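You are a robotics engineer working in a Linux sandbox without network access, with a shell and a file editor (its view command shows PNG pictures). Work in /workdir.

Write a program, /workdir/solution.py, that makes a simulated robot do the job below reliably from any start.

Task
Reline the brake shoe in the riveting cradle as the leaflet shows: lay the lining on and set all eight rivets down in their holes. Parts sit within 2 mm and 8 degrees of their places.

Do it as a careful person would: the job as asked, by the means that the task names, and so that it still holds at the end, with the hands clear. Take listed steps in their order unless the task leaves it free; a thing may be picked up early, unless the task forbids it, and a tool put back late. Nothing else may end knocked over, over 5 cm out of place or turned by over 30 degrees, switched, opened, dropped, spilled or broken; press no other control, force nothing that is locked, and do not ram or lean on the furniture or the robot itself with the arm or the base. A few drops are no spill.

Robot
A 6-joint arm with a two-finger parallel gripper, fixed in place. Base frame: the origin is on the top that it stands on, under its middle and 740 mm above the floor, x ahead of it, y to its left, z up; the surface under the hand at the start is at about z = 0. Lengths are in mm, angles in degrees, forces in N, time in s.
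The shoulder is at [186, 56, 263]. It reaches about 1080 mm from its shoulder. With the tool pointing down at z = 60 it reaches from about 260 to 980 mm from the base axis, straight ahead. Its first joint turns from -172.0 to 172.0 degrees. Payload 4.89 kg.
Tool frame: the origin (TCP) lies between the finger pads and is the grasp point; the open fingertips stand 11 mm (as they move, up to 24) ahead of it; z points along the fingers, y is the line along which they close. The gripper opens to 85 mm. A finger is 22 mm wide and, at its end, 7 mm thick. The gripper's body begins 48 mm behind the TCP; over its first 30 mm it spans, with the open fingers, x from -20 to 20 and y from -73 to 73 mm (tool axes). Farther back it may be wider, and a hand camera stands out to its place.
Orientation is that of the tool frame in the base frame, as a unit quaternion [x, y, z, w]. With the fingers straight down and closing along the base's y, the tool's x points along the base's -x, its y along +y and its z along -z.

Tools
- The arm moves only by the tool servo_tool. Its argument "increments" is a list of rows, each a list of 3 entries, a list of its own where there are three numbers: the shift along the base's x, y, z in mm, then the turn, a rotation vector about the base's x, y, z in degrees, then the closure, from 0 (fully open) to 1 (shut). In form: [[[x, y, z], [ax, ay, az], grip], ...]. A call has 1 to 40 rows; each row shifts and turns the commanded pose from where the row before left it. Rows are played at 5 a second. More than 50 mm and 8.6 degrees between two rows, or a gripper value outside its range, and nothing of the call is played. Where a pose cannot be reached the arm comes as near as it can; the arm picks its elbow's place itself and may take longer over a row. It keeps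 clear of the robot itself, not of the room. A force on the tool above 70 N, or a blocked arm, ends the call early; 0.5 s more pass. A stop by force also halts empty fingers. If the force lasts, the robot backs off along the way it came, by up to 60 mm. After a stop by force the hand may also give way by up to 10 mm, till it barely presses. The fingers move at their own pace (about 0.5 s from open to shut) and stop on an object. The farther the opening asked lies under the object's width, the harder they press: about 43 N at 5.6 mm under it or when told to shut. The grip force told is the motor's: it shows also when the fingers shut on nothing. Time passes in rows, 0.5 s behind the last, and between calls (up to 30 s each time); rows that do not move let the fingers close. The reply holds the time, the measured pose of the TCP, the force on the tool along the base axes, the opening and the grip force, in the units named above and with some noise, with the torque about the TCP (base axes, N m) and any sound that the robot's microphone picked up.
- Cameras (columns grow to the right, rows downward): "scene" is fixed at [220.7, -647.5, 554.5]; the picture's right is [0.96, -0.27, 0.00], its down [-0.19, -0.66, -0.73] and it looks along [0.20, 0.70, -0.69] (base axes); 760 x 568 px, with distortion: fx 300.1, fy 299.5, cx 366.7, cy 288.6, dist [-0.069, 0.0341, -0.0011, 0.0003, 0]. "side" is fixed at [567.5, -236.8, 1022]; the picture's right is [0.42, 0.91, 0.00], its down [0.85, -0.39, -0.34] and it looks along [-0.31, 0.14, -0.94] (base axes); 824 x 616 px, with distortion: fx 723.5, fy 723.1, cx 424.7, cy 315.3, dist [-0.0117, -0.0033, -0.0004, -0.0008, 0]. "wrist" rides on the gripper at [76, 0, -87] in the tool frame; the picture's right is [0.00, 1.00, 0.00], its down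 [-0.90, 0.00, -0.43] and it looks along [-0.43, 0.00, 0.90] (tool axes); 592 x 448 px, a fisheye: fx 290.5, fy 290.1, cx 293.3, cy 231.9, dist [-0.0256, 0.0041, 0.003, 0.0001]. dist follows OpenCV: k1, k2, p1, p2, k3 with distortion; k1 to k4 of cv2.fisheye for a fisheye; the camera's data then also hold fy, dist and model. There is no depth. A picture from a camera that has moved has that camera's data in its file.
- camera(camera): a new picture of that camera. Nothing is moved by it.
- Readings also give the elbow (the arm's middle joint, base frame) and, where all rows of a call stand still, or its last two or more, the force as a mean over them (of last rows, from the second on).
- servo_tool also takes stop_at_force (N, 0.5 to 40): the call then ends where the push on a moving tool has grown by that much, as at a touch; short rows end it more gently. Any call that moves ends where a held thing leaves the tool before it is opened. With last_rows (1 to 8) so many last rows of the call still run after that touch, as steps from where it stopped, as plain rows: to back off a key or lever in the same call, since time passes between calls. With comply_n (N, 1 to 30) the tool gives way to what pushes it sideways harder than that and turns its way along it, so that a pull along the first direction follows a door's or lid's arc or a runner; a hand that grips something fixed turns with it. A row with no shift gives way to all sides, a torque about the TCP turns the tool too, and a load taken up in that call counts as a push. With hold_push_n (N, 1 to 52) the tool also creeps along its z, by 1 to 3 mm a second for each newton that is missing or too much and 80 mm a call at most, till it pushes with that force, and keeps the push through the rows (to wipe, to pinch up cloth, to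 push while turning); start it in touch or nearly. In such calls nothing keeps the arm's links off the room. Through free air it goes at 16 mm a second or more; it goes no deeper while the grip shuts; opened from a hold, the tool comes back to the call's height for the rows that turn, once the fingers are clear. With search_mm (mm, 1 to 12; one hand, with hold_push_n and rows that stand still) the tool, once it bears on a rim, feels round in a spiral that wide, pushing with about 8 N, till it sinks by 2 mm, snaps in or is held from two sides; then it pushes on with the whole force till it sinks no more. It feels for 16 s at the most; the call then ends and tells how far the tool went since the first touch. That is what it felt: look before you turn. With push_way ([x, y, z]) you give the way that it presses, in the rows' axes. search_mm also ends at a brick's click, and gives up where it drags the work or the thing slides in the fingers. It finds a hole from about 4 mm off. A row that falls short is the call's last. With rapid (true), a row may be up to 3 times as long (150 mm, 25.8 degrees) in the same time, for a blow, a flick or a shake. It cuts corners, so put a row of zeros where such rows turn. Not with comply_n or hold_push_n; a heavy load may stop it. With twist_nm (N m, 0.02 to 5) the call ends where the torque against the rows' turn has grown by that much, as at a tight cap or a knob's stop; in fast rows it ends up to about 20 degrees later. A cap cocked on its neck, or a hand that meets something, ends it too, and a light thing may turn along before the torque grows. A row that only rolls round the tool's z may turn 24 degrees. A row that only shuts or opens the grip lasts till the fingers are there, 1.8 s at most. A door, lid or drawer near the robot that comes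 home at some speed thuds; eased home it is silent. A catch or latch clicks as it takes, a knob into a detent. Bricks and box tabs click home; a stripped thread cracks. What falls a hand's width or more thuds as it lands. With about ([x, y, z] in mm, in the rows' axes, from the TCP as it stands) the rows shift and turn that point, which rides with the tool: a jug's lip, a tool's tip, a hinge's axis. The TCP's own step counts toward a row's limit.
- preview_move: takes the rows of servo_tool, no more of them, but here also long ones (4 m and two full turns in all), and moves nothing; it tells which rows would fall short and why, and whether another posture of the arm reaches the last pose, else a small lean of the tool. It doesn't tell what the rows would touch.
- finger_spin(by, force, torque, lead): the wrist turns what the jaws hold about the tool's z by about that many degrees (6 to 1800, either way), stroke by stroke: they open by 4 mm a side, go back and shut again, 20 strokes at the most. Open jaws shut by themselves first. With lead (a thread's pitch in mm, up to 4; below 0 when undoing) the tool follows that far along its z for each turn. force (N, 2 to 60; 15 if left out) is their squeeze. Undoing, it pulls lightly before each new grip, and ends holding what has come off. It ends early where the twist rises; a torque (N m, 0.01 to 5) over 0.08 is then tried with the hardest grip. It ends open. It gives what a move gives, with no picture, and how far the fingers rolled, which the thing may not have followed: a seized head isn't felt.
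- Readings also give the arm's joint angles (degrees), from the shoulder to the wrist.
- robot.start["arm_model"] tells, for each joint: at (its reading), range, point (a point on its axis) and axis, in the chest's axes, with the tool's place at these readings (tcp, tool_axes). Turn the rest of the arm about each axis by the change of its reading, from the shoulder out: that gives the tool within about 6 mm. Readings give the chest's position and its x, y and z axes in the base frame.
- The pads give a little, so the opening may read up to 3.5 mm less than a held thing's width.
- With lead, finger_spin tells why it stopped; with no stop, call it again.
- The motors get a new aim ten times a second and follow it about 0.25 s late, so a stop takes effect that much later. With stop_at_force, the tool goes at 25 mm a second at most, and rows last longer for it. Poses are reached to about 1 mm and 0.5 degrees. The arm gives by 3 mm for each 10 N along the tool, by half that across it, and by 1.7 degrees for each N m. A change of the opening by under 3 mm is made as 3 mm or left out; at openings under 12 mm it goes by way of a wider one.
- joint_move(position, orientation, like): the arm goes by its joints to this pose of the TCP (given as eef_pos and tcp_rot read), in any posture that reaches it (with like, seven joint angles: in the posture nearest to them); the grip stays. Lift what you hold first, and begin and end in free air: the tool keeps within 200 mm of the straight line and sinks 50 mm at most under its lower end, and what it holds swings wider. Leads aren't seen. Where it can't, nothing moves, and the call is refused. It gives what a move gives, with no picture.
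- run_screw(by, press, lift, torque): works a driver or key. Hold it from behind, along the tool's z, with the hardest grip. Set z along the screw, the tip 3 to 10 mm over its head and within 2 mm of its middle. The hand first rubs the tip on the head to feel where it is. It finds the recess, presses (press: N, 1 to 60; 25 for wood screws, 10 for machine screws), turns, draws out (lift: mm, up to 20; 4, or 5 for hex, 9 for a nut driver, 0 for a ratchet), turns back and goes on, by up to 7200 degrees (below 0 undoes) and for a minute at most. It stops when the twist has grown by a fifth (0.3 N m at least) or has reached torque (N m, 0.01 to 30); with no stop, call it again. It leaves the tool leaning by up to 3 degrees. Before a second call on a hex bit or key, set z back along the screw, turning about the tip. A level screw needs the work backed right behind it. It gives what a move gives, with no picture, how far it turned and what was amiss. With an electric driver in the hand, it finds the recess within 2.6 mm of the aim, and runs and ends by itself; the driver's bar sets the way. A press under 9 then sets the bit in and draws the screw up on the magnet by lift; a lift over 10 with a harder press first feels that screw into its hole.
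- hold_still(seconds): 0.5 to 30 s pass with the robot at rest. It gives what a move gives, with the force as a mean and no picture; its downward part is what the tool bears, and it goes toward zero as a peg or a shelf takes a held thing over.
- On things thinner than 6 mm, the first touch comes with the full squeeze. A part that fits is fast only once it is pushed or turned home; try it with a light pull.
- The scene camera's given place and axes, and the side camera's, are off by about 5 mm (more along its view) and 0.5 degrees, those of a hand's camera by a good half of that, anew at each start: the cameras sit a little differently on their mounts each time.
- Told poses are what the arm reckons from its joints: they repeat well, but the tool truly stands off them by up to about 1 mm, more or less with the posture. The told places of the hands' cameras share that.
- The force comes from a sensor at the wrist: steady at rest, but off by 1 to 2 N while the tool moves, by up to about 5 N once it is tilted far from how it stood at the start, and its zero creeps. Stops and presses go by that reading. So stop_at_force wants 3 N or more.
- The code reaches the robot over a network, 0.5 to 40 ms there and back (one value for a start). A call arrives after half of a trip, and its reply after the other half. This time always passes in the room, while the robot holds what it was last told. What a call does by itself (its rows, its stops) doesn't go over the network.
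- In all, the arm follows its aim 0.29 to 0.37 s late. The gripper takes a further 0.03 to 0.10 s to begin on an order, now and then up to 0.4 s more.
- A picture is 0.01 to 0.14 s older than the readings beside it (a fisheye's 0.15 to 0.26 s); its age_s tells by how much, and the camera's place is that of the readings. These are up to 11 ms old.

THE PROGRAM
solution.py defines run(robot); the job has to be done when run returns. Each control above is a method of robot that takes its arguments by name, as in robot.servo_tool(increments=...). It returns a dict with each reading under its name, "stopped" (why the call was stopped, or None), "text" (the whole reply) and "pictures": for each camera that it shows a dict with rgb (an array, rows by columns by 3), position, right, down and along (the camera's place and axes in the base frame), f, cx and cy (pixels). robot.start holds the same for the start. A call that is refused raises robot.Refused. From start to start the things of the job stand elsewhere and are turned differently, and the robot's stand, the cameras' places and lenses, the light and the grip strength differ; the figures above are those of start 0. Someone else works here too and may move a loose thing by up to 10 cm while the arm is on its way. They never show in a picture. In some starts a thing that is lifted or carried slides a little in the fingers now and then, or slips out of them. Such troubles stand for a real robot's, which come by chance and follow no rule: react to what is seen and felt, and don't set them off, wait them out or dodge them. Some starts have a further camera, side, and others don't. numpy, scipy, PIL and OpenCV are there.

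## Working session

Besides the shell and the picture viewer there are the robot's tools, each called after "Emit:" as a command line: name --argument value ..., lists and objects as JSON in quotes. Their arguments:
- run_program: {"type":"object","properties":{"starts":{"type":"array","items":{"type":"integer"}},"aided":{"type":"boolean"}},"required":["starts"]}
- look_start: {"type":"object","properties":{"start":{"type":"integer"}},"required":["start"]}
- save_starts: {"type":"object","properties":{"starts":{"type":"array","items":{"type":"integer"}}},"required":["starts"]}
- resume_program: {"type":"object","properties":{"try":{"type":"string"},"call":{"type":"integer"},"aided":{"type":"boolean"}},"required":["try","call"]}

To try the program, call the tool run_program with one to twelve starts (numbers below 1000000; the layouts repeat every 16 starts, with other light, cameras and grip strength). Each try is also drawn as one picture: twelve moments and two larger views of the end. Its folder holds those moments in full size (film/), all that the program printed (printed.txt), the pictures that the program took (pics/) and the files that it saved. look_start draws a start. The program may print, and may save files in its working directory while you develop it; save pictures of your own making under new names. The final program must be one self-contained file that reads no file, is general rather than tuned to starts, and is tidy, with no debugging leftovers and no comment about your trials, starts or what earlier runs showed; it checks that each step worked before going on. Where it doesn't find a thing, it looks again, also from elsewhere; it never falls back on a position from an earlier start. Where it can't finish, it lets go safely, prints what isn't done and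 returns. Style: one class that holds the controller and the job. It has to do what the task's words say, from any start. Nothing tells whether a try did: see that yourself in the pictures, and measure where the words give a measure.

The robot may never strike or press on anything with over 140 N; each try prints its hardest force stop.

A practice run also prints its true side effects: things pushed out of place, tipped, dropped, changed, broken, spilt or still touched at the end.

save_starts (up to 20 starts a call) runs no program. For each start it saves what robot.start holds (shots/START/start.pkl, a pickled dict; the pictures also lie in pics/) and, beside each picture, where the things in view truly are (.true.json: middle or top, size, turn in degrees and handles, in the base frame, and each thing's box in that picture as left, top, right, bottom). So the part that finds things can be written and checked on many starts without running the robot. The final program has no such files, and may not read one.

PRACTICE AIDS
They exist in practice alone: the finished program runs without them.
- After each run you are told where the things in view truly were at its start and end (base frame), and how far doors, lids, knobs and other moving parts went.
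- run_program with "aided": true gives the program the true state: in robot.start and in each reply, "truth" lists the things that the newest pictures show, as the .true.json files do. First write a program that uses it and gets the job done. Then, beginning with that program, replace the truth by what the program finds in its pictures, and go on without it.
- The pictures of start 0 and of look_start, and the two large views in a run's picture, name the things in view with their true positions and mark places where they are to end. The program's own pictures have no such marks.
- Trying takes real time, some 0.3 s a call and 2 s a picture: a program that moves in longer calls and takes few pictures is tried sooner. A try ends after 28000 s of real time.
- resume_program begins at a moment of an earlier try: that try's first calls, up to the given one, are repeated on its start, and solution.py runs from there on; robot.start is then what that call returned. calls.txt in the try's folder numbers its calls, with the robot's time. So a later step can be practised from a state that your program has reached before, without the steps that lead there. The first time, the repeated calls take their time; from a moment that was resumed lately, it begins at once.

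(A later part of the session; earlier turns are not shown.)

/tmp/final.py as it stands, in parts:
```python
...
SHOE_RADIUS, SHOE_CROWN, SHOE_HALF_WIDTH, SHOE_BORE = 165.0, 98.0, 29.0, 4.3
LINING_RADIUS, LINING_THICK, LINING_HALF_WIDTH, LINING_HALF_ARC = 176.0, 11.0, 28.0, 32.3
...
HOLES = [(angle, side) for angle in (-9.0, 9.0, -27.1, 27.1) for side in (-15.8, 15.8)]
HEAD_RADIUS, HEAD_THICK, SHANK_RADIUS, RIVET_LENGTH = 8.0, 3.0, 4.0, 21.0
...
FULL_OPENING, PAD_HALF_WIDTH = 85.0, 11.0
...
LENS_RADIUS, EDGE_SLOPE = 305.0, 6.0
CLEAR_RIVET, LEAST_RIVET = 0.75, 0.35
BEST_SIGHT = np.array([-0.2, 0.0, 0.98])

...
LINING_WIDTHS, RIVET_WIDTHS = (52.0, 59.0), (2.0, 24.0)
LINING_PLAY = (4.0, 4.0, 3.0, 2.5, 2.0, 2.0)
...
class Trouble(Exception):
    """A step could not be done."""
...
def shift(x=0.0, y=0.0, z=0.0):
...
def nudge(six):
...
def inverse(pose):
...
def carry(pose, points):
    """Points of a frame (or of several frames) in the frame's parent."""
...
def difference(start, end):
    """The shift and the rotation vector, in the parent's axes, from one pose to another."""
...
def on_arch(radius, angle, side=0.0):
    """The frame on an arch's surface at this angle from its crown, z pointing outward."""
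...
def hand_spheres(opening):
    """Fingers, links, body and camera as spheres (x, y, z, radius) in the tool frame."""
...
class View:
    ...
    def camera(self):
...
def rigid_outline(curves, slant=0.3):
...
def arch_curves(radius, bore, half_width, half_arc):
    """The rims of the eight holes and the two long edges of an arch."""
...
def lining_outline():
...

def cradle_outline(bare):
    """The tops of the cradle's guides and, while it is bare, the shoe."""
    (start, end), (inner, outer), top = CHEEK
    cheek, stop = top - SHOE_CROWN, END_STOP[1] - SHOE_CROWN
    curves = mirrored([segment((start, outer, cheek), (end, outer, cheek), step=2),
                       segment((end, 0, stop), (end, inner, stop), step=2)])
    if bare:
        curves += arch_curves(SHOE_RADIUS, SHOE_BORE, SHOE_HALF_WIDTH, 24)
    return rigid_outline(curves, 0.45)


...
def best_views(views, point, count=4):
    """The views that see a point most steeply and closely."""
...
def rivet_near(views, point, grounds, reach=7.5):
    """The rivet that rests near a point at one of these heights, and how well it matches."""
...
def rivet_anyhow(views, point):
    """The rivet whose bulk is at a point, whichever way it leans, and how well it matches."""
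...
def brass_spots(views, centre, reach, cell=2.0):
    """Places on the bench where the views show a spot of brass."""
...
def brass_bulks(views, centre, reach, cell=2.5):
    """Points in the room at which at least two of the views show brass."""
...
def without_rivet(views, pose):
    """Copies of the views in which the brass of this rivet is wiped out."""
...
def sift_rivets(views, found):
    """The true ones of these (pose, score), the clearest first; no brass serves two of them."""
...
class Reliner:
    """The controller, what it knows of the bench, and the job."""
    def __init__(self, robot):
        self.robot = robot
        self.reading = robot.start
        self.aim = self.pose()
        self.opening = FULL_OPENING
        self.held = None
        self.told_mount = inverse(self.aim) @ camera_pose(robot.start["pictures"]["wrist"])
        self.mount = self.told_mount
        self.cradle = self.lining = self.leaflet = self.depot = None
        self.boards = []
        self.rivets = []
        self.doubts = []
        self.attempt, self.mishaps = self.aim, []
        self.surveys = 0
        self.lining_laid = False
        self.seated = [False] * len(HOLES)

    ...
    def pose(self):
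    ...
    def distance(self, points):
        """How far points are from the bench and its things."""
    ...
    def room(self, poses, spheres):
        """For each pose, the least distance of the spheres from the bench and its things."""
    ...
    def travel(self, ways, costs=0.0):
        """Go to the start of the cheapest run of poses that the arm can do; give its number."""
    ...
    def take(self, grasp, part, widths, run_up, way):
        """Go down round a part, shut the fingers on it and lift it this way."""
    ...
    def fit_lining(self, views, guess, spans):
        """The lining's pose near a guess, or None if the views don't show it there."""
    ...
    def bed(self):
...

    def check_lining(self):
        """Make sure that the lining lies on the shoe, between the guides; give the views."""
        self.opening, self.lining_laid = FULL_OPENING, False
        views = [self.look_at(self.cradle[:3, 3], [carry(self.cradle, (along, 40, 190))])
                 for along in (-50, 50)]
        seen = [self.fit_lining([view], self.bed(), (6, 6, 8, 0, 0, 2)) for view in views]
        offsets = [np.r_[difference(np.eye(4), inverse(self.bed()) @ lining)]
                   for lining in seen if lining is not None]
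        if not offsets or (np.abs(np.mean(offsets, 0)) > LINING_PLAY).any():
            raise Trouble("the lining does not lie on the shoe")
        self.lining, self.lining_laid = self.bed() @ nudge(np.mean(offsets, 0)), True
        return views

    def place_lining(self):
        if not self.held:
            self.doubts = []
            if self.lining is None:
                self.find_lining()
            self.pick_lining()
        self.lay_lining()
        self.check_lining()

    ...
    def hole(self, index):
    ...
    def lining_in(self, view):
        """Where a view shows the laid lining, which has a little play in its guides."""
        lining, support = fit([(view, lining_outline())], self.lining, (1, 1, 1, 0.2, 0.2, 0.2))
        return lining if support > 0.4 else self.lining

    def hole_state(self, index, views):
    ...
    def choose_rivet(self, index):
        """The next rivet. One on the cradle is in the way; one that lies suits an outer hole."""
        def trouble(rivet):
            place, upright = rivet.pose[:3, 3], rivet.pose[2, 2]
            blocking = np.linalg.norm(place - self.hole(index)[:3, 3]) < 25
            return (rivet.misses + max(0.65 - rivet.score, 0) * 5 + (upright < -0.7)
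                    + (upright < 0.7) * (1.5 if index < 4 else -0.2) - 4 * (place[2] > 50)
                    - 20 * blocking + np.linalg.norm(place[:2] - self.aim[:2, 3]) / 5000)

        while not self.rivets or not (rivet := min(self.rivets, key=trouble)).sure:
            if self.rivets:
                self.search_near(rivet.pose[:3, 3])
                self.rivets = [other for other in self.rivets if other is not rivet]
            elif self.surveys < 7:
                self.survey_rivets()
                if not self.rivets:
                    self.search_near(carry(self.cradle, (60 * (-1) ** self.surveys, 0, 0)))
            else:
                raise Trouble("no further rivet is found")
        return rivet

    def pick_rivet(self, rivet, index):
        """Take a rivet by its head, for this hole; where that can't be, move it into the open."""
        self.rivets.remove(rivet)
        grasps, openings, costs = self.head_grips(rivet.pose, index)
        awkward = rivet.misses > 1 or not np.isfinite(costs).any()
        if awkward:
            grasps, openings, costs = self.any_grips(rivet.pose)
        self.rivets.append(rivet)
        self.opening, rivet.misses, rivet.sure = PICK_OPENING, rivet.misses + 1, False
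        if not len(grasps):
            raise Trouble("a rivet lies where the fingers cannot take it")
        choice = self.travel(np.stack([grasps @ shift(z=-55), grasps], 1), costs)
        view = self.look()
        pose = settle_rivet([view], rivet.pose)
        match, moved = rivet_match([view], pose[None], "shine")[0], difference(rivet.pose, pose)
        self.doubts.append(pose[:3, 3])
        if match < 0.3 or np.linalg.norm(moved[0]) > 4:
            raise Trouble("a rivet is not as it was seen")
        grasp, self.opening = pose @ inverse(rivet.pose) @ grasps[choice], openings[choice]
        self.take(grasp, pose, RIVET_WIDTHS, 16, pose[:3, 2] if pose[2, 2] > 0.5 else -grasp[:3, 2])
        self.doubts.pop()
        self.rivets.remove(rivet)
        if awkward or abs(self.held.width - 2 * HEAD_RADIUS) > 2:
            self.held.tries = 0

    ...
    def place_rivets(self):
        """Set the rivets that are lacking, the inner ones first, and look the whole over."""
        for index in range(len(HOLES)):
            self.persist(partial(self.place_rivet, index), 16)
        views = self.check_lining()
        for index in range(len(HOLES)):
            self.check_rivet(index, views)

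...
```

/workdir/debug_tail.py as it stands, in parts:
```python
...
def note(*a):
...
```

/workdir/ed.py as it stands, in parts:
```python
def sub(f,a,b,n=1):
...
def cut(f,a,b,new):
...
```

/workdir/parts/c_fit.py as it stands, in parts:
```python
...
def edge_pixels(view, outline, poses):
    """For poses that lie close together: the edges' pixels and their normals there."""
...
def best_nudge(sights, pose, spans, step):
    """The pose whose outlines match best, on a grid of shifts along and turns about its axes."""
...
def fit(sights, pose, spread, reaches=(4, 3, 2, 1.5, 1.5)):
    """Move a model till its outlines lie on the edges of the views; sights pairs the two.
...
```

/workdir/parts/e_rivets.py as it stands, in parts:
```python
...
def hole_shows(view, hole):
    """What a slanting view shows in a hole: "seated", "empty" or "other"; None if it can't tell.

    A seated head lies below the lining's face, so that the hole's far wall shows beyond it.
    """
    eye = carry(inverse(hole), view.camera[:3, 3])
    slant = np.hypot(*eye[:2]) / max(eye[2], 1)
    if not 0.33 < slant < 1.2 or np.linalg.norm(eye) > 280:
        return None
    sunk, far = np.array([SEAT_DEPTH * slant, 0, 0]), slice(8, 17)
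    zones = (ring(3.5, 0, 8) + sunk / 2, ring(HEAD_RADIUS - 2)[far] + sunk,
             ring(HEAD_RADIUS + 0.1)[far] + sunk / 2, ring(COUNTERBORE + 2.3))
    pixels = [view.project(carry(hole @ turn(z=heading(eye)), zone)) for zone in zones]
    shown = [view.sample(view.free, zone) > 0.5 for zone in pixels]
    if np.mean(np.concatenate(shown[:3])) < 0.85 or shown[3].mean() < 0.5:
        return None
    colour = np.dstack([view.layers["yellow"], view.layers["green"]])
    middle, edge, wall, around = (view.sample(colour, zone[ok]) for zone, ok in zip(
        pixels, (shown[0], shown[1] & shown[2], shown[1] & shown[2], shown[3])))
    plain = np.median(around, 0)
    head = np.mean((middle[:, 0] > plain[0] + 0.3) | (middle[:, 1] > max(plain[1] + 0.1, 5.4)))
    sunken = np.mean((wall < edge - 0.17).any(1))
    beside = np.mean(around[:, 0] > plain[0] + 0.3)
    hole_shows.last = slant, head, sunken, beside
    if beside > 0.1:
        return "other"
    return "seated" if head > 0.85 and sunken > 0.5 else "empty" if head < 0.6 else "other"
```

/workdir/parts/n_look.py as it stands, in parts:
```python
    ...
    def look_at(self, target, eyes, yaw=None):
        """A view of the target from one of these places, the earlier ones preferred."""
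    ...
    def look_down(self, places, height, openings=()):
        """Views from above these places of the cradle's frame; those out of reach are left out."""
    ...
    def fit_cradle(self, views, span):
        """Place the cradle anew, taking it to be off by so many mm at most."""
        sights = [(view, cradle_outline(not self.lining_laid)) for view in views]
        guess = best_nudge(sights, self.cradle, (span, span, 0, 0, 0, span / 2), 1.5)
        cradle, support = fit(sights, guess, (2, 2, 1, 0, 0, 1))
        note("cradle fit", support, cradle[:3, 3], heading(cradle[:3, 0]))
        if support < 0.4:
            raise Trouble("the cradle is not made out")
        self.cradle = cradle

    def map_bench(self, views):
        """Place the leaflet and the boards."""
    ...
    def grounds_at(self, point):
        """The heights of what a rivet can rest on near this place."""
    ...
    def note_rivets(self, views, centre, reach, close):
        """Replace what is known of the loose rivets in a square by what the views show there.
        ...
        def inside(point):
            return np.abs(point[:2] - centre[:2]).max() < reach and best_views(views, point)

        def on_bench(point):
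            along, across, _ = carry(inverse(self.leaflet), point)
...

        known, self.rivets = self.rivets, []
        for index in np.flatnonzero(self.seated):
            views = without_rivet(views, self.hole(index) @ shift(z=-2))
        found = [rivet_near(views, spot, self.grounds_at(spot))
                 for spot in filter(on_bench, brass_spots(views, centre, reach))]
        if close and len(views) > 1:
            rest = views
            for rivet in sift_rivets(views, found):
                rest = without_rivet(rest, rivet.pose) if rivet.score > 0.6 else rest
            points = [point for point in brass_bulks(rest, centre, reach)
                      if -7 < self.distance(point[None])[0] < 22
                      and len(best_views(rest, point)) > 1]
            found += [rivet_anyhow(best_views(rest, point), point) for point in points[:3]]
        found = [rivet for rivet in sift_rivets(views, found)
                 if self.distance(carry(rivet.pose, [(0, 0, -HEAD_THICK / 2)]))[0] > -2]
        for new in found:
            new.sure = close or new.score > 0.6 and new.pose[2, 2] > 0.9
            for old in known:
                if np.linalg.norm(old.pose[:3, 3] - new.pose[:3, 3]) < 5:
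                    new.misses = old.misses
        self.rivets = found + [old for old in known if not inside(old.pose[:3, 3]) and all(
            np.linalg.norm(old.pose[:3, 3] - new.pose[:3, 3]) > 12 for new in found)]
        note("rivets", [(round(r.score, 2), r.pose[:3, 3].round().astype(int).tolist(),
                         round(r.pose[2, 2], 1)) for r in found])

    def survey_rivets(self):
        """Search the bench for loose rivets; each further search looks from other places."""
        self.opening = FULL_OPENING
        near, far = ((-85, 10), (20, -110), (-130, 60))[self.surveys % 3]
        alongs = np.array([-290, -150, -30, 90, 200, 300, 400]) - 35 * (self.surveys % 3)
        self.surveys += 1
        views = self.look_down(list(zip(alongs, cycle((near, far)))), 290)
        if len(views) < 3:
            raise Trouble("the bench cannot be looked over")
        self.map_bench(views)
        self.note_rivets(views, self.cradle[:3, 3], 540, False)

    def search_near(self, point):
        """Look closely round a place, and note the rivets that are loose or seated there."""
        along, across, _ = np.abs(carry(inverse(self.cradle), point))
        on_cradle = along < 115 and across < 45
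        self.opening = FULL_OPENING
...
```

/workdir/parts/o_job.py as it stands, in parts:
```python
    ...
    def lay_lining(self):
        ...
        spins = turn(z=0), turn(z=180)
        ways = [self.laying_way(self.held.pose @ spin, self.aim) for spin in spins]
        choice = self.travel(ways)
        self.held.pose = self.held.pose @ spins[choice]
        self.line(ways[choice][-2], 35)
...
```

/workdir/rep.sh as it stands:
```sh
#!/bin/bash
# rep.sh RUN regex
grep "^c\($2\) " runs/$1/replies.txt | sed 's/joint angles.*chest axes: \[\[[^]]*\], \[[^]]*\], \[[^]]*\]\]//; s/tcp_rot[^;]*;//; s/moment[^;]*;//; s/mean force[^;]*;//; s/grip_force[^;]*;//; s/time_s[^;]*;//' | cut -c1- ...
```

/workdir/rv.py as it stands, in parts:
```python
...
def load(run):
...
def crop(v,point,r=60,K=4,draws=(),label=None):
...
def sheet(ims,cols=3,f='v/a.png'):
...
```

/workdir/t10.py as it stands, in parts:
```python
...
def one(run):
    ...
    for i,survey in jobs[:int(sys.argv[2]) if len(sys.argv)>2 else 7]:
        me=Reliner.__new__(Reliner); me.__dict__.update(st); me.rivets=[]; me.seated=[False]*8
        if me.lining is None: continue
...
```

View /workdir/v/a.png

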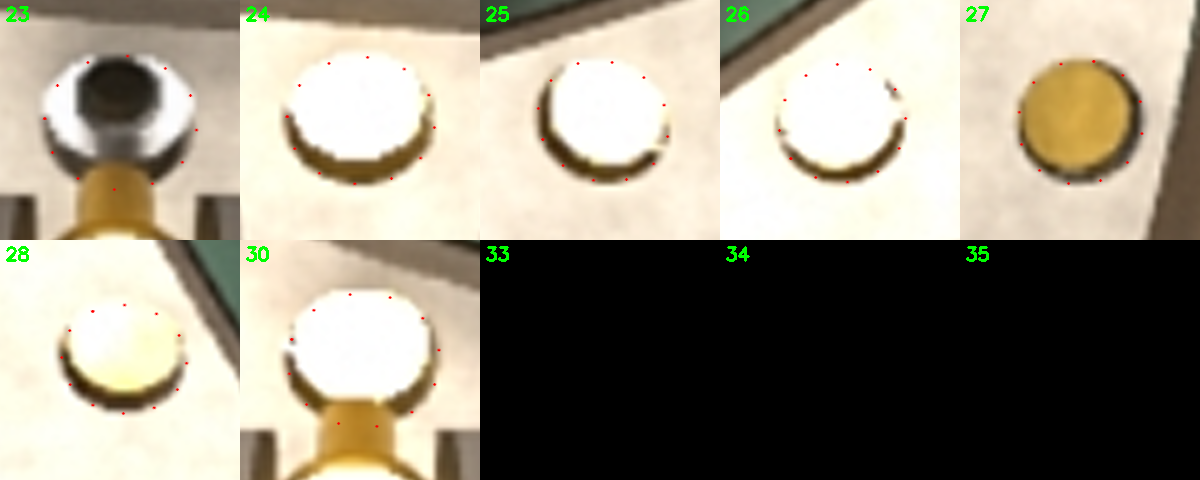

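```bash
cd /workdir && python3 - <<'E'
from ed import *
sub('e_rivets.py','(middle[:, 1] > max(plain[1] + 0.1, 5.4)))','(middle[:, 1] > glare))')
sub('e_rivets.py','''    plain = np.median(around, 0)
''','''    plain = np.median(around, 0)
    glare = np.clip(plain[1] + 0.1, 5.4, 5.52)
''')
E
./build.sh; cat > t13.py <<'E'
"""hole classifier against the truth"""
from rv import *
import collections
C=collections.Counter(); bad=[]
for d in sorted(sum([glob.glob('runs/%s*'%p) for p in sys.argv[1:]],[])):
    vs,st=load(d[5:])
    if st['lining'] is None or st['lining'][2,3]<100: continue
    me=Reliner.__new__(Reliner); me.__dict__.update(st)
    for i in range(8,min(len(vs),70)):
        v=vs[i]
        if not v.truth or np.linalg.norm(v.camera[:3,3]-me.lining[:3,3])>330: continue
        L=[t for t in v.truth if t['name'].endswith('lining')]
        if not L or np.linalg.norm(np.array(L[0]['centre'])-me.lining[:3,3]+(0,0,20))>5: continue
        lin=me.lining_in(v); R=[np.array(t['centre']) for t in v.truth if t['name'].endswith('rivet')]
        for k in range(8):
            h=lin@on_arch(LINING_RADIUS,*HOLES[k]); s=hole_shows(v,h)
            if s is None: continue
            dist=min([np.linalg.norm(r-carry(h,(0,0,-15))) for r in R]+[99]); near=min([np.linalg.norm(r-carry(h,(0,0,5))) for r in R if min(np.linalg.norm(r-carry(lin@on_arch(LINING_RADIUS,*H),(0,0,-15))) for H in HOLES)>3.5]+[99])
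            t='seated' if dist<3.5 else 'empty' if near>45 else 'near'
            C[t,s]+=1
            if t!=s and t!='near': bad.append((d[5:],i,k,t,s,np.round(hole_shows.last,2).tolist()))
print(sorted(C.items()))
for b in bad:
    if 'other' not in b or len(bad)<25: print(b)
E
(timeout 550 python3 t13.py 022 > /tmp/a.txt &  timeout 550 python3 t13.py 026 > /tmp/b.txt; wait); head -c 1800 /tmp/a.txt; head -c 1800 /tmp/b.txt
```

```text
1858 solution.py
[(('empty', 'empty'), 508), (('near', 'empty'), 51), (('near', 'other'), 90), (('near', 'seated'), 2), (('seated', 'empty'), 1), (('seated', 'other'), 1), (('seated', 'seated'), 506)]
('022_start10', 41, 6, 'seated', 'other', [0.75, 1.0, 1.0, 0.19])
('022_start14', 32, 4, 'seated', 'empty', [0.8, 0.0, 1.0, 0.0])
[(('empty', 'empty'), 633), (('near', 'empty'), 41), (('near', 'other'), 65), (('near', 'seated'), 1), (('seated', 'seated'), 425)]
```

```bash
cd /workdir && grep -E " set | held | seat |lining off|cradle fit" runs/027_start38/notes.txt | cut -c1-150 | tail -24; ./rep.sh 027_start38 "22[0-6]" 230
```

```text
312s c210 #41 seat 6 seated (0.57 1.00 1.00 0.00)
330s c220 #43 held 0.60 [1.0 -0.0 -0.0] [-0.2 -34.2 0.0] cost 15.31 lean 3.72 [-61.6 -9.4 149.5 140.0 86.3 21.2]
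336s c223 #44 held 0.56 [-0.1 0.0 -0.0] [0.4 -0.3 0.1] cost 20.31 lean 18.82 [-61.9 -1.5 138.5 119.0 84.4 -131.5]
336s c223 #44 set 7 depth 14.00 lining [0.0 0.0 0.0]
362s c244 #45 seat 7 other (0.35 1.00 0.67 0.28)
364s c247 #46 seat again 7 empty (0.54 0.56 0.44 0.08)
414s c278 #54 held 0.60 [0.7 0.1 0.5] [-0.5 1.2 0.9] cost 34.21 lean 39.05 [31.7 11.9 142.5 8.4 -110.6 21.1]
451s c301 #59 held 0.58 [-2.9 0.1 -2.4] [4.6 8.2 -1.5] cost 18.68 lean 50.57 [-23.9 16.3 132.6 -5.0 -135.0 55.0]
452s c304 #60 held 0.62 [0.1 -0.1 0.1] [-0.1 -0.3 -0.3] cost 8.68 lean 42.46 [-28.3 16.9 128.2 -16.3 -128.9 58.6]
452s c304 #60 set 7 depth 16.25 lining [0.0 0.0 0.0]
481s c327 #61 held 0.60 [0.0 -0.0 0.0] [-0.1 -0.0 -0.4] cost 12.67 lean 42.80 [-28.1 16.9 128.3 -16.0 -129.2 58.9]
481s c327 #61 set 7 depth 16.00 lining [0.0 0.0 0.0]
506s c346 #62 seat 7 other (0.46 0.67 0.33 0.38)
510s c349 #63 seat again 7 other (0.51 0.67 0.33 0.24)
536s c361 #65 seat again 7 seated (0.54 1.00 0.89 0.00)
544s c367 #67 lining off [-4.4 3.6 -0.4 -0.2 0.3 1.6] [-3.4 4.2 -0.1 -0.3 0.0 1.6]
544s c367 #67 seat 0 seated (0.73 1.00 1.00 0.00)
544s c367 #67 seat 1 seated (0.67 1.00 1.00 0.00)
544s c367 #67 seat 2 seated (0.68 1.00 1.00 0.00)
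544s c367 #67 seat 3 seated (0.62 1.00 1.00 0.00)
544s c367 #67 seat 4 seated (0.82 1.00 1.00 0.00)
544s c367 #67 seat 5 seated (0.77 1.00 1.00 0.00)
544s c367 #67 seat 6 seated (0.75 1.00 1.00 0.00)
544s c367 #67 seat 7 seated (0.69 1.00 1.00 0.00)
c220 camera 0  {'camera': 'wrist'} | taken
c221 preview_move 24 [4.0 19.2 -23.7] {} | every row is in reach
c222 servo_tool 24 [4.1 6.5 1.3] {} |  eef_pos: [329.4, -169.5, 140.2] ;  force: [-0.2, 0.6, 0.6] ;   opening: 15.7 ;  
c223 camera 0  {'camera': 'wrist'} | taken
c224 servo_tool 4 [0.1 7.2 -14.4] {} |  eef_pos: [329.9, -162.3, 126.5] ;  force: [0.1, 0.7, 0.6] ;  opening: 15.7 ;  
c225 servo_tool 6 [-0.2 4.8 -10.4] {'stop_at_force': 10} |  eef_pos: [329.7, -159.3, 118.8] ;  force: [-0.6, 0.2, 1.4] ;  opening: 15.7 ;   ; stopped in row 6: the force on the tool changed by as much as was asked; the commanded p
c226 servo_tool 3 [0.6 0.0 3.4] {} |  eef_pos: [330.0, -159.6, 122.0] ;  force: [-0.4, 0.8, 0.9] ;  opening: 15.7 ;  
```

```bash
cd /workdir && cat > t12.py <<'E'
from rv import *
vs,st=load('027_start38')
me=Reliner.__new__(Reliner); me.__dict__.update(st); me.cradle=st['cradle']
for i in range(16,66):
    v=vs[i]
    if np.linalg.norm(v.camera[:3,3]-me.bed()[:3,3])>260: continue
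    s=[(v,lining_outline())]; L,sup=fit(s,best_nudge(s,me.bed(),(6,6,2,0,0,2),2.0),(3,3,3,1,1,2))
    print(i,round(sup,2),np.r_[difference(me.bed(),L)].round(1),end=' | ')
E
python3 t12.py | sed 's/np.float64//g' | cut -c1-1500; echo; grep -E " set | pick " runs/027_start38/notes.txt | sed -E 's/match.*cost/cost/' | cut -c1-140
```

```text
17 0.9 [ 1.2  0.2 -0.1 -0.4 -0.1  0. ] | 18 0.93 [ 1.3  0.2 -0.4 -0.2 -0.  -0. ] | 19 0.89 [ 1.  -0.3 -0.3 -0.1 -0.2 -0. ] | 20 0.87 [ 1.1  0.8 -0.6 -0.4  0.2  0. ] | 21 0.92 [ 1.2  0.7 -1.3 -0.5  0.2  0.1] | 22 0.0 [0. 0. 0. 0. 0. 0.] | 23 0.86 [ 1.2 -0.3 -0.5 -0.4  0.2  0. ] | 24 0.94 [ 1.8  0.3 -0.3 -0.2 -0.1 -0.1] | 25 0.94 [ 1.9  0.3 -0.2 -0.2 -0.1 -0.1] | 26 0.86 [ 1.9  0.5 -0.3 -0.3  0.1  0.1] | 27 0.83 [ 1.2  1.3 -0.3 -0.3  0.3  0. ] | 28 0.79 [ 0.5  1.1 -0.3  0.2 -0.2  0. ] | 29 0.92 [ 0.9  1.  -1.3 -0.7 -0.2  0.1] | 30 0.87 [ 1.8  0.7 -0.3 -0.4  0.1  0.1] | 31 0.91 [ 1.5  1.  -0.7 -0.2 -0.  -0. ] | 32 0.95 [ 1.5  1.  -0.5 -0.2  0.1 -0. ] | 33 0.86 [ 0.4  1.  -1.8 -0.4  0.3  0.4] | 34 0.83 [ 0.7  1.1 -0.6 -0.2  0.3 -0.2] | 35 0.86 [ 0.9  0.8 -2.   0.4  0.1 -0.2] | 37 0.88 [-0.7 -0.1 -2.2  0.   0.5 -1.1] | 38 0.85 [ 0.3  0.5 -2.5  0.5  0.1 -0.3] | 40 0.77 [ 0.1  0.2 -1.1 -0.2 -0.1 -0.3] | 41 0.88 [-0.   0.3 -0.9 -0.2 -0.2 -0.3] | 42 0.0 [ 4. -2. -2.  0.  0.  2.] | 43 0.99 [ 3.3  5.   0.1  0.2 -0.1  1.5] | 44 0.91 [ 2.9  2.8  0.1 -0.3 -0.2  1.6] | 45 0.9 [ 2.9  2.2 -0.6  0.   0.4  1.6] | 46 0.76 [ 2.4  2.6  0.1  0.4 -0.5  1.3] | 47 0.74 [ 2.   3.6  0.2 -0.2 -0.2  1.3] | 48 0.89 [ 3.7  2.4 -0.1 -0.   0.4  1.4] | 49 0.78 [ 2.3  2.2  0.2  0.1 -0.2  1.4] | 50 0.92 [ 3.1  2.1 -0.5 -0.4  0.1  1.4] | 51 0.92 [ 4.1  2.7 -0.   0.2  0.2  1.4] | 53 0.81 [2.9 2.5 0.7 0.4 0.4 1.7] | 59 0.63 [ 2.3  2.3 -2.6  0.2 -0.   2.3] | 60 0.62 [ 2.4  2.8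 -2.7  0.1 -0.   2.1] | 61 0.55 [ 2.9  3

106s c67 #16 pick [302.3 -429.3 33.0] cost 6.48 lean 0.00 hold 0.00 [-76.3 39.0 89.5 -51.6 -90.0 -56.3] False 25.00
117s c74 #17 set 0 depth 16.00 lining [0.4 -0.3 0.2]
127s c82 #19 pick [223.2 -108.5 21.0] cost 3.29 lean 0.00 hold 0.00 [-76.8 8.0 144.0 -28.0 -90.0 -46.8] False 25.00
137s c89 #20 set 1 depth 16.00 lining [0.3 0.2 -0.2]
148s c97 #22 pick [403.1 -157.2 21.0] cost 2.63 lean 0.00 hold 0.00 [-45.4 28.2 111.8 -40.1 -90.0 -25.4] False 25.00
157s c104 #23 set 2 depth 16.00 lining [0.3 -0.8 0.1]
187s c127 #24 set 2 depth 15.75 lining [0.9 -0.2 0.2]
208s c144 #29 pick [211.0 -210.7 21.0] cost 3.02 lean 0.00 hold 0.00 [-85.5 15.9 132.5 -31.6 -90.0 -105.5] False 25.00
219s c154 #31 set 3 depth 14.75 lining [0.6 0.5 -0.1]
230s c162 #33 pick [318.8 -311.8 33.0] cost 6.64 lean 0.00 hold 0.00 [-69.6 29.7 106.4 -43.9 -90.0 -89.6] False 25.00
240s c169 #34 set 4 depth 16.00 lining [0.1 0.5 -0.2]
254s c177 #36 pick [319.0 -357.5 33.0] cost 8.19 lean 0.00 hold 0.00 [-71.7 33.5 99.6 -46.9 -90.0 8.3] False 25.00
267s c184 #37 set 5 depth 16.00 lining [-0.0 0.1 -0.8]
290s c194 #39 pick [404.8 -442.3 21.0] cost 12.81 lean 0.00 hold 0.00 [-65.9 27.4 113.2 140.6 90.0 -65.9] False 25.00
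300s c201 #40 set 6 depth 16.00 lining [-0.9 -0.3 -0.5]
317s c213 #42 pick [305.0 -229.5 19.2] cost 22.80 lean 10.00 hold 25.28 [-61.2 5.6 155.7 170.0 94.9 -150.9] False 25.00
336s c223 #44 set 7 depth 14.00 lining [0.0 0.0 0.0]
403s c271 #53 pick [325.5 -169.8 88.6] cost 26.93 lean 36.00 hold 116.57 [-56.0 -13.5 146.6 -10.9 -92.2 33.0] True 21.00
439s c294 #58 pick [298.4 197.2 20.4] cost 24.73 lean 0.00 hold 77.50 [13.6 21.8 123.0 -35.2 -90.0 17.7] False 25.00
452s c304 #60 set 7 depth 16.25 lining [0.0 0.0 0.0]
481s c327 #61 set 7 depth 16.00 lining [0.0 0.0 0.0]
```

```bash
cd /workdir && ./rep.sh 027_start38 "21[0-9]" 200 | cut -c1-200; grep -E " rivets | pick \[305" runs/027_start38/notes.txt | cut -c1-290 | head -5; grep -E "^c21[2-7] servo" runs/027_start38/replies.txt | grep -oE "tcp_rot: \[[^]]*\]|moment: \[[^]]*\]" | paste - -
```

```text
c210 camera 0  {'camera': 'wrist'} | taken
c211 preview_move 19 [12.7 -40.2 -103.0] {} | every row is in reach
c212 servo_tool 19 [12.8 -30.6 -48.9] {} |  eef_pos: [304.9, -210.4, 91.6] ;  force: [0.3, 0.0, 0.0] ;   opening: 25.6 ;  
c213 camera 0  {'camera': 'wrist'} | taken
c214 servo_tool 4 [0.6 -6.0 -38.4] {} |  eef_pos: [305.9, -216.4, 53.2] ;  force: [0.5, 0.0, -0.1] ;  opening: 25.6 ;  
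c215 servo_tool 6 [-0.4 -3.1 -15.8] {'stop_at_force': 8} |  eef_pos: [305.6, -219.5, 37.0] ;  force: [0.4, 0.0, 0.0] ;  opening: 25.6 ;  
c216 servo_tool 4 [0.0 0.0 0.0] {} |  eef_pos: [305.6, -219.5, 36.9] ;  force: [0.7, 0.0, 0.0] ;   opening: 15.7 ;  
c217 servo_tool 6 [1.9 20.1 28.6] {} |  eef_pos: [307.5, -201.9, 66.2] ;  force: [0.6, -7.2, 0.5] ;  opening: 15.7 ;  
c218 preview_move 26 [18.3 35.7 48.9] {} | every row is in reach
c219 servo_tool 26 [18.4 23.0 73.9] {} |  eef_pos: [325.4, -175.9, 139.3] ;  force: [-0.2, -0.2, -0.5] ;   opening: 15.7 ;  
91s c62 #15 rivets ((0.78 (223 -109 21) 1.00) (0.82 (403 -157 21) 1.00) (0.79 (303 -229 21) 1.00) (0.78 (302 -429 33) 1.00) (0.77 (405 -442 21) 1.00) (0.75 (209 -212 21) 1.00) (0.72 (319 -312 33) 1.00) (0.69 (319 -357 33) 1.00))
202s c141 #28 rivets ((0.75 (211 -211 21) 1.00) (0.55 (305 -229 19) 0.80))
317s c213 #42 pick [305.0 -229.5 19.2] match 0.31 [-0.3 0.8 0.0] [0.0 0.0 -4.6] cost 22.80 lean 10.00 hold 25.28 [-61.2 5.6 155.7 170.0 94.9 -150.9] False 25.00
374s c256 #49 rivets ((0.74 (325 -169 88) 0.10))
383s c265 #52 rivets ((0.78 (325 -170 89) 0.10))
tcp_rot: [-0.703, 0.706, -0.058, -0.061]	moment: [0.02, 0.03, 0.01]
tcp_rot: [-0.673, 0.735, -0.055, -0.064]	moment: [0.0, 0.08, 0.02]
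tcp_rot: [-0.673, 0.735, -0.06, -0.063]	moment: [0.0, 0.06, 0.02]
tcp_rot: [-0.669, 0.738, -0.058, -0.062]	moment: [0.0, 0.09, 0.0]
tcp_rot: [-0.672, 0.735, -0.06, -0.063]	moment: [0.15, 0.06, 0.23]
```

```bash
cd /workdir && cat > t14.py <<'E'
import re,glob,sys,numpy as np
from scipy.spatial.transform import Rotation as R
for d in sys.argv[1:]:
    rep={l.split()[0]:l for l in open('runs/%s/replies.txt'%d)}
    out=[]
    for l in open('runs/%s/notes.txt'%d):
        w=l.split()
        if len(w)>3 and w[3]=='set':
            if len(out)>2: print(' '.join(out))
            out=[d[4:]+' s'+w[4]]
        if len(w)>3 and w[3]=='push' and out:
            r=rep[w[1]]; g=lambda k:np.array(eval(re.search(k+r': (\[.*?\])',r)[1]))
            f=R.from_quat(g('tcp_rot')).inv().apply(g('force'))
            out.append('%s:%s[%.0f %.0f %.0f]'%(w[4],w[6],*f))
    if len(out)>2: print(' '.join(out))
E
python3 t14.py 027_start31 027_start34 027_start35 027_start36 027_start37 027_start39 027_start42; grep -h " pick " runs/027_*/notes.txt runs/022_*/notes.txt | grep -oE "match [0-9.]+" | awk '{print int($2*20)/20}' | sort -n | uniq -c | tr '\n' ';'
```

```text
start31 s0 0:5.13[0 1 -1] 1:8.39[1 0 -1] 2:1.75[1 -1 -1]
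start31 s2 0:5.22[0 1 -2] 1:7.91[1 1 -1] 2:4.29[1 1 -1] 3:7.65[1 -1 -2] 4:6.75[-0 1 -0] 5:9.13[-0 1 -1] 6:-0.55[-0 1 -1]
start34 s2 0:4.21[0 -1 -2] 1:4.46[1 -0 -2] 2:7.07[-0 -1 -1] 3:8.38[-0 -0 -2] 4:-0.36[-0 2 -2]
start35 s0 0:7.13[1 0 -0] 1:9.23[1 -0 -1] 2:0.66[1 2 -0]
start36 s2 0:6.42[-0 -1 -0] 1:7.10[1 1 -1] 2:5.72[0 -0 -0] 3:7.06[0 -0 -0] 4:5.58[1 -0 -1] 5:5.85[1 -1 -1] 6:1.17[1 2 -7]
start36 s3 0:6.53[-0 -0 -0] 1:6.26[-0 -0 1] 2:6.00[0 -0 -0] 3:3.96[-1 -1 -1] 4:2.73[-1 -2 -6] 5:2.88[0 -3 -5] 6:2.02[-1 -3 -3]
start37 s2 0:3.53[1 -1 1] 1:6.92[1 -1 -1] 2:6.07[1 -1 -0] 3:8.34[1 -1 -1] 4:6.91[1 -0 0] 5:8.38[2 -1 -1] 6:6.66[0 -0 -0] 7:0.55[4 -1 -1]
start37 s5 0:3.18[2 -3 1] 1:3.55[1 -2 0] 2:6.67[1 -2 2] 3:3.31[1 -3 1] 4:0.10[1 -1 0]
start37 s6 0:5.81[-1 -0 1] 1:5.73[-1 -0 -0] 2:5.95[-2 -0 -0] 3:0.03[-3 -3 -0]
start39 s0 0:4.20[0 -1 -1] 1:6.99[0 0 0] 2:7.08[0 -0 -2] 3:8.72[0 -0 -1] 4:3.47[-0 0 -0] 5:7.63[0 -1 -1] 6:8.52[-0 -0 -1] 7:0.76[2 -1 -2]
start42 s7 0:8.41[1 1 0] 1:9.73[0 2 -0] 2:9.66[1 1 0] 3:7.50[1 1 1] 4:9.24[0 2 -0] 5:7.60[1 1 -0] 6:9.19[-0 1 -1] 7:8.96[0 1 -1] 8:8.82[0 1 -0]
      2 0;      1 0.05;      1 0.2;      3 0.3;      2 0.35;      1 0.4;      1 0.45;      3 0.5;      2 0.55;      2 0.6;      5 0.65;      5 0.7;     10 0.75;     30 0.8;     35 0.85;     48 0.9;     58 0.95;      9 1;
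```

```bash
cd /workdir && cat > t12.py <<'E'
from rv import *
vs,st=load('027_start38')
me=Reliner.__new__(Reliner); me.__dict__.update(st)
V=vs[26:29]; p=np.array([303,-229,12.]); P=shift(303,-229,21)
print(me.grounds_at(p),len(best_views(V,p)),[s.round() for s in brass_spots(V,np.array([326,-100,100.]),130) if np.linalg.norm(s-p)<25])
r=rivet_near(V,p,me.grounds_at(p)); print(r[0][:3,3],r[0][2,2],r[1])
sheet([crop(v,p,30,4,[(edge_pixels(v,rivet_outline,P[None])[0][0],(0,0,255))]) for v in V],3)
E
python3 t12.py | sed 's/np.float64//g' | cut -c1-1500
```

```text
[0.0, 12.0] 3 [array([ 304., -230.,   12.])]
[ 305.24 -229.39   21.  ] 1.0 0.4783687270468082
```

```bash
cd /workdir && python3 - <<'E'
from ed import *
sub('a_head.py','''CLEAR_RIVET, LEAST_RIVET = 0.75, 0.35
''','''CLEAR_RIVET, FAIR_RIVET, DUBIOUS_RIVET, LEAST_RIVET = 0.75, 0.6, 0.45, 0.33
SEARCH_PLACES = [(60, 0), (-60, 0), *product((240, 400, 80, -80, -240, -400), (-105, 75))]
''')
cut('n_look.py','''        known, self.rivets = self.rivets, []''','''    def search_near(self, point):''','''        known, self.rivets = self.rivets, []
        for index in np.flatnonzero(self.seated):
            views = without_rivet(views, self.hole(index) @ shift(z=-2))
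        found = [rivet_near(views, spot, self.grounds_at(spot))
                 for spot in filter(on_bench, brass_spots(views, centre, reach))]
        if close and len(views) > 1:
            rest = views
            for rivet in sift_rivets(views, found):
                rest = without_rivet(rest, rivet.pose) if rivet.score > FAIR_RIVET else rest
            points = [point for point in brass_bulks(rest, centre, reach)
                      if -7 < self.distance(point[None])[0] < 22
                      and len(best_views(rest, point)) > 1]
            leaning = [rivet_anyhow(best_views(rest, point), point) for point in points[:3]]
            found += [(pose, 0.9 * score) for pose, score in leaning]
        found = [rivet for rivet in map(judged, sift_rivets(views, found)) if rivet]
        self.rivets = found + [old for old in known if not inside(old.pose[:3, 3]) and all(
            np.linalg.norm(old.pose[:3, 3] - new.pose[:3, 3]) > 12 for new in found)]
        note("rivets", [(round(r.score, 2), r.pose[:3, 3].round().astype(int).tolist(),
                         round(r.pose[2, 2], 1)) for r in found])

    def survey_rivets(self, variant):
        """Search the whole bench for loose rivets; each variant looks from other places."""
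        self.opening = FULL_OPENING
        near, far = ((-85, 10), (20, -110), (-130, 60))[variant % 3]
        alongs = np.array([-290, -150, -30, 90, 200, 300, 400]) - 35 * (variant % 3)
        views = self.look_down(list(zip(alongs, cycle((near, far)))), 290)
        if len(views) < 3:
            raise Trouble("the bench cannot be looked over")
        self.map_bench(views)
        self.note_rivets(views, self.cradle[:3, 3], 540, False)

    def search_on(self):
        """Look for more rivets: twice over the whole bench, then closely, a part at a time."""
        self.lap, step = divmod(self.searches, len(SEARCH_PLACES) + 2)
        self.searches += 1
        if self.lap > 2:
            raise Trouble("no further rivet is found")
        if step < 2:
            self.survey_rivets(2 * self.lap + step)
        else:
            along, across = SEARCH_PLACES[step - 2]
            self.search_near(carry(self.cradle, (along - 40 * self.lap, across, 0)))

''')
sub('n_look.py','''        known, self.rivets = self.rivets, []''','''        def judged(new):
            """The better of a find and what was known there; None for one that isn't credible."""
            place = new.pose[:3, 3]
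            centred = close and np.linalg.norm((place - centre)[:2]) < 40
            sunk = self.distance(carry(new.pose, [(0, 0, -HEAD_THICK / 2)]))[0] < -2
            if sunk or centred and new.score < DUBIOUS_RIVET and not self.lap:
                return None
            new.sure = centred or new.score > FAIR_RIVET and (close or new.pose[2, 2] > 0.9)
            for old in known:
                if np.linalg.norm(old.pose[:3, 3] - place) < 5:
                    new.misses = old.misses
                    return old if old.sure and not new.sure else new
            return new

        known, self.rivets = self.rivets, []''')
sub('m_motion.py','self.surveys = 0','self.searches = self.lap = 0')
sub('o_job.py','''            elif self.surveys < 7:
                self.survey_rivets()
                if not self.rivets:
                    self.search_near(carry(self.cradle, (60 * (-1) ** self.surveys, 0, 0)))
            else:
                raise Trouble("no further rivet is found")
''','''            else:
                self.search_on()
''')
sub('o_job.py','''        if match < 0.3 or np.linalg.norm(moved[0]) > 4:''','''        if match < (0.3 if rivet.misses > 1 else 0.5) or np.linalg.norm(moved[0]) > 4:''')
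sub('o_job.py','''        self.take(grasp, pose, RIVET_WIDTHS, 16, pose[:3, 2] if pose[2, 2] > 0.5 else -grasp[:3, 2])
''','''        drawn = np.array([shift(*pose[:3, 2] * way) @ grasp for way in (20, 35)])
        lengthwise = pose[2, 2] > 0.5 and self.room(drawn, hand_spheres(16)).min() > 2
        self.take(grasp, pose, RIVET_WIDTHS, 16, pose[:3, 2] if lengthwise else -grasp[:3, 2])
''')
sub('o_job.py','''        """Where a view shows the laid lining, which has a little play in its guides."""
        lining, support = fit([(view, lining_outline())], self.lining, (1, 1, 1, 0.2, 0.2, 0.2))
        return lining if support > 0.4 else self.lining
''','''        """Where a view shows the laid lining, which has some play; its cradle stands loose."""
        sights = [(view, lining_outline())]
        lining, support = fit(sights, self.lining, (1, 1, 1, 0.2, 0.2, 0.2))
        if support < 0.65:
            guess = best_nudge(sights, self.lining, (9, 9, 0, 0, 0, 4.5), 1.5)
            pushed = fit(sights, guess, (1, 1, 1, 0.2, 0.2, 1))
            lining, support = pushed if pushed[1] > support + 0.1 else (lining, support)
        return lining if support > 0.4 else self.lining
''')
cut('o_job.py','    def check_lining(self):','    def place_lining(self):','''    def look_over_cradle(self):
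        self.opening = FULL_OPENING
        return [self.look_at(self.cradle[:3, 3], [carry(self.cradle, (along, 40, 190))])
                for along in (-50, 50)]

    def check_lining(self):
        """Make sure that the lining lies on the shoe, between the guides."""
        seen = [self.fit_lining([view], self.bed(), (6, 6, 8, 0, 0, 2))
                for view in self.look_over_cradle()]
        offsets = [np.r_[difference(np.eye(4), inverse(self.bed()) @ lining)]
                   for lining in seen if lining is not None]
        note("lining off", *offsets)
        if not offsets or (np.abs(np.mean(offsets, 0)) > LINING_PLAY).any():
            raise Trouble("the lining does not lie on the shoe")
        self.lining, self.lining_laid = self.bed() @ nudge(np.mean(offsets, 0)), True

''')
sub('o_job.py','views = self.check_lining()','views = self.look_over_cradle()')
sub('d_models.py','''def cradle_outline(bare):
    """The tops of the cradle's guides and, while it is bare, the shoe."""''','''def cradle_outline():
    """The tops of the cradle's guides, and the bare shoe."""''')
sub('d_models.py','''    if bare:
        curves += arch_curves(SHOE_RADIUS, SHOE_BORE, SHOE_HALF_WIDTH, 24)
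    return rigid_outline(curves, 0.45)''','''    return rigid_outline(curves + arch_curves(SHOE_RADIUS, SHOE_BORE, SHOE_HALF_WIDTH, 24), 0.45)''')
sub('n_look.py','cradle_outline(not self.lining_laid)','cradle_outline()')
E
sed -i 's/me.rivets=\[\]; me.seated/me.rivets=[]; me.lap=0; me.seated/' t10.py; ./build.sh; python3 final.py /tmp/final.py; timeout 500 python3 t10.py 026_start1 8 | cut -c1-700
```

```text
1882 solution.py
1807 lines
start11 #15S 0.87 0.85 0.86 0.83 0.76 0.76 0.75 0.73 | #19 0.70 | #23 0.66 | #34 0.41 0.37(d3 t96/77) | #38 0.79(d4 t77/72) 0.63 MISS[337, 41, 10] t180 | #43 0.69 | #50 0.82 0.48 | #54 0.70
start13 #22S 0.89 0.91 0.88 0.86 0.86 0.85 0.77 0.72 | #32 0.73 | #36 0.90 MISS[395, -31, 6] t77 MISS[299, -116, 10] t180 | #43 0.68 0.65 FALSE0.36[ 302 -114   21] MISS[299, -116, 10] t180 | #53 | #59 0.49 | #63 0.85 | #69 0.76 0.56
start14 #15S 0.89 0.81 0.83 0.83 0.82 0.83 0.73 0.70 | #19 0.91 0.58 0.44(d7 t180/0) | #26 0.90 0.83 0.83 0.80 0.69 | #39 0.88 0.62 | #43 0.76 | #51 0.80
```

```bash
cd /workdir && python3 - <<'E'
from ed import *
sub('o_job.py','''        choice = self.travel(ways)
        self.held.pose = self.held.pose @ spins[choice]''','''        choice = self.travel(ways, (0.0, 10.0))
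        self.held.pose = self.held.pose @ spins[choice]''')
E
./build.sh; rm -rf parts_v6; cp -r parts parts_v6; du -sh runs; df -h /workdir | tail -1
```

```text
1882 solution.py
6.0G	runs
/dev/vda        252G  7.4G   74G  10% /
```

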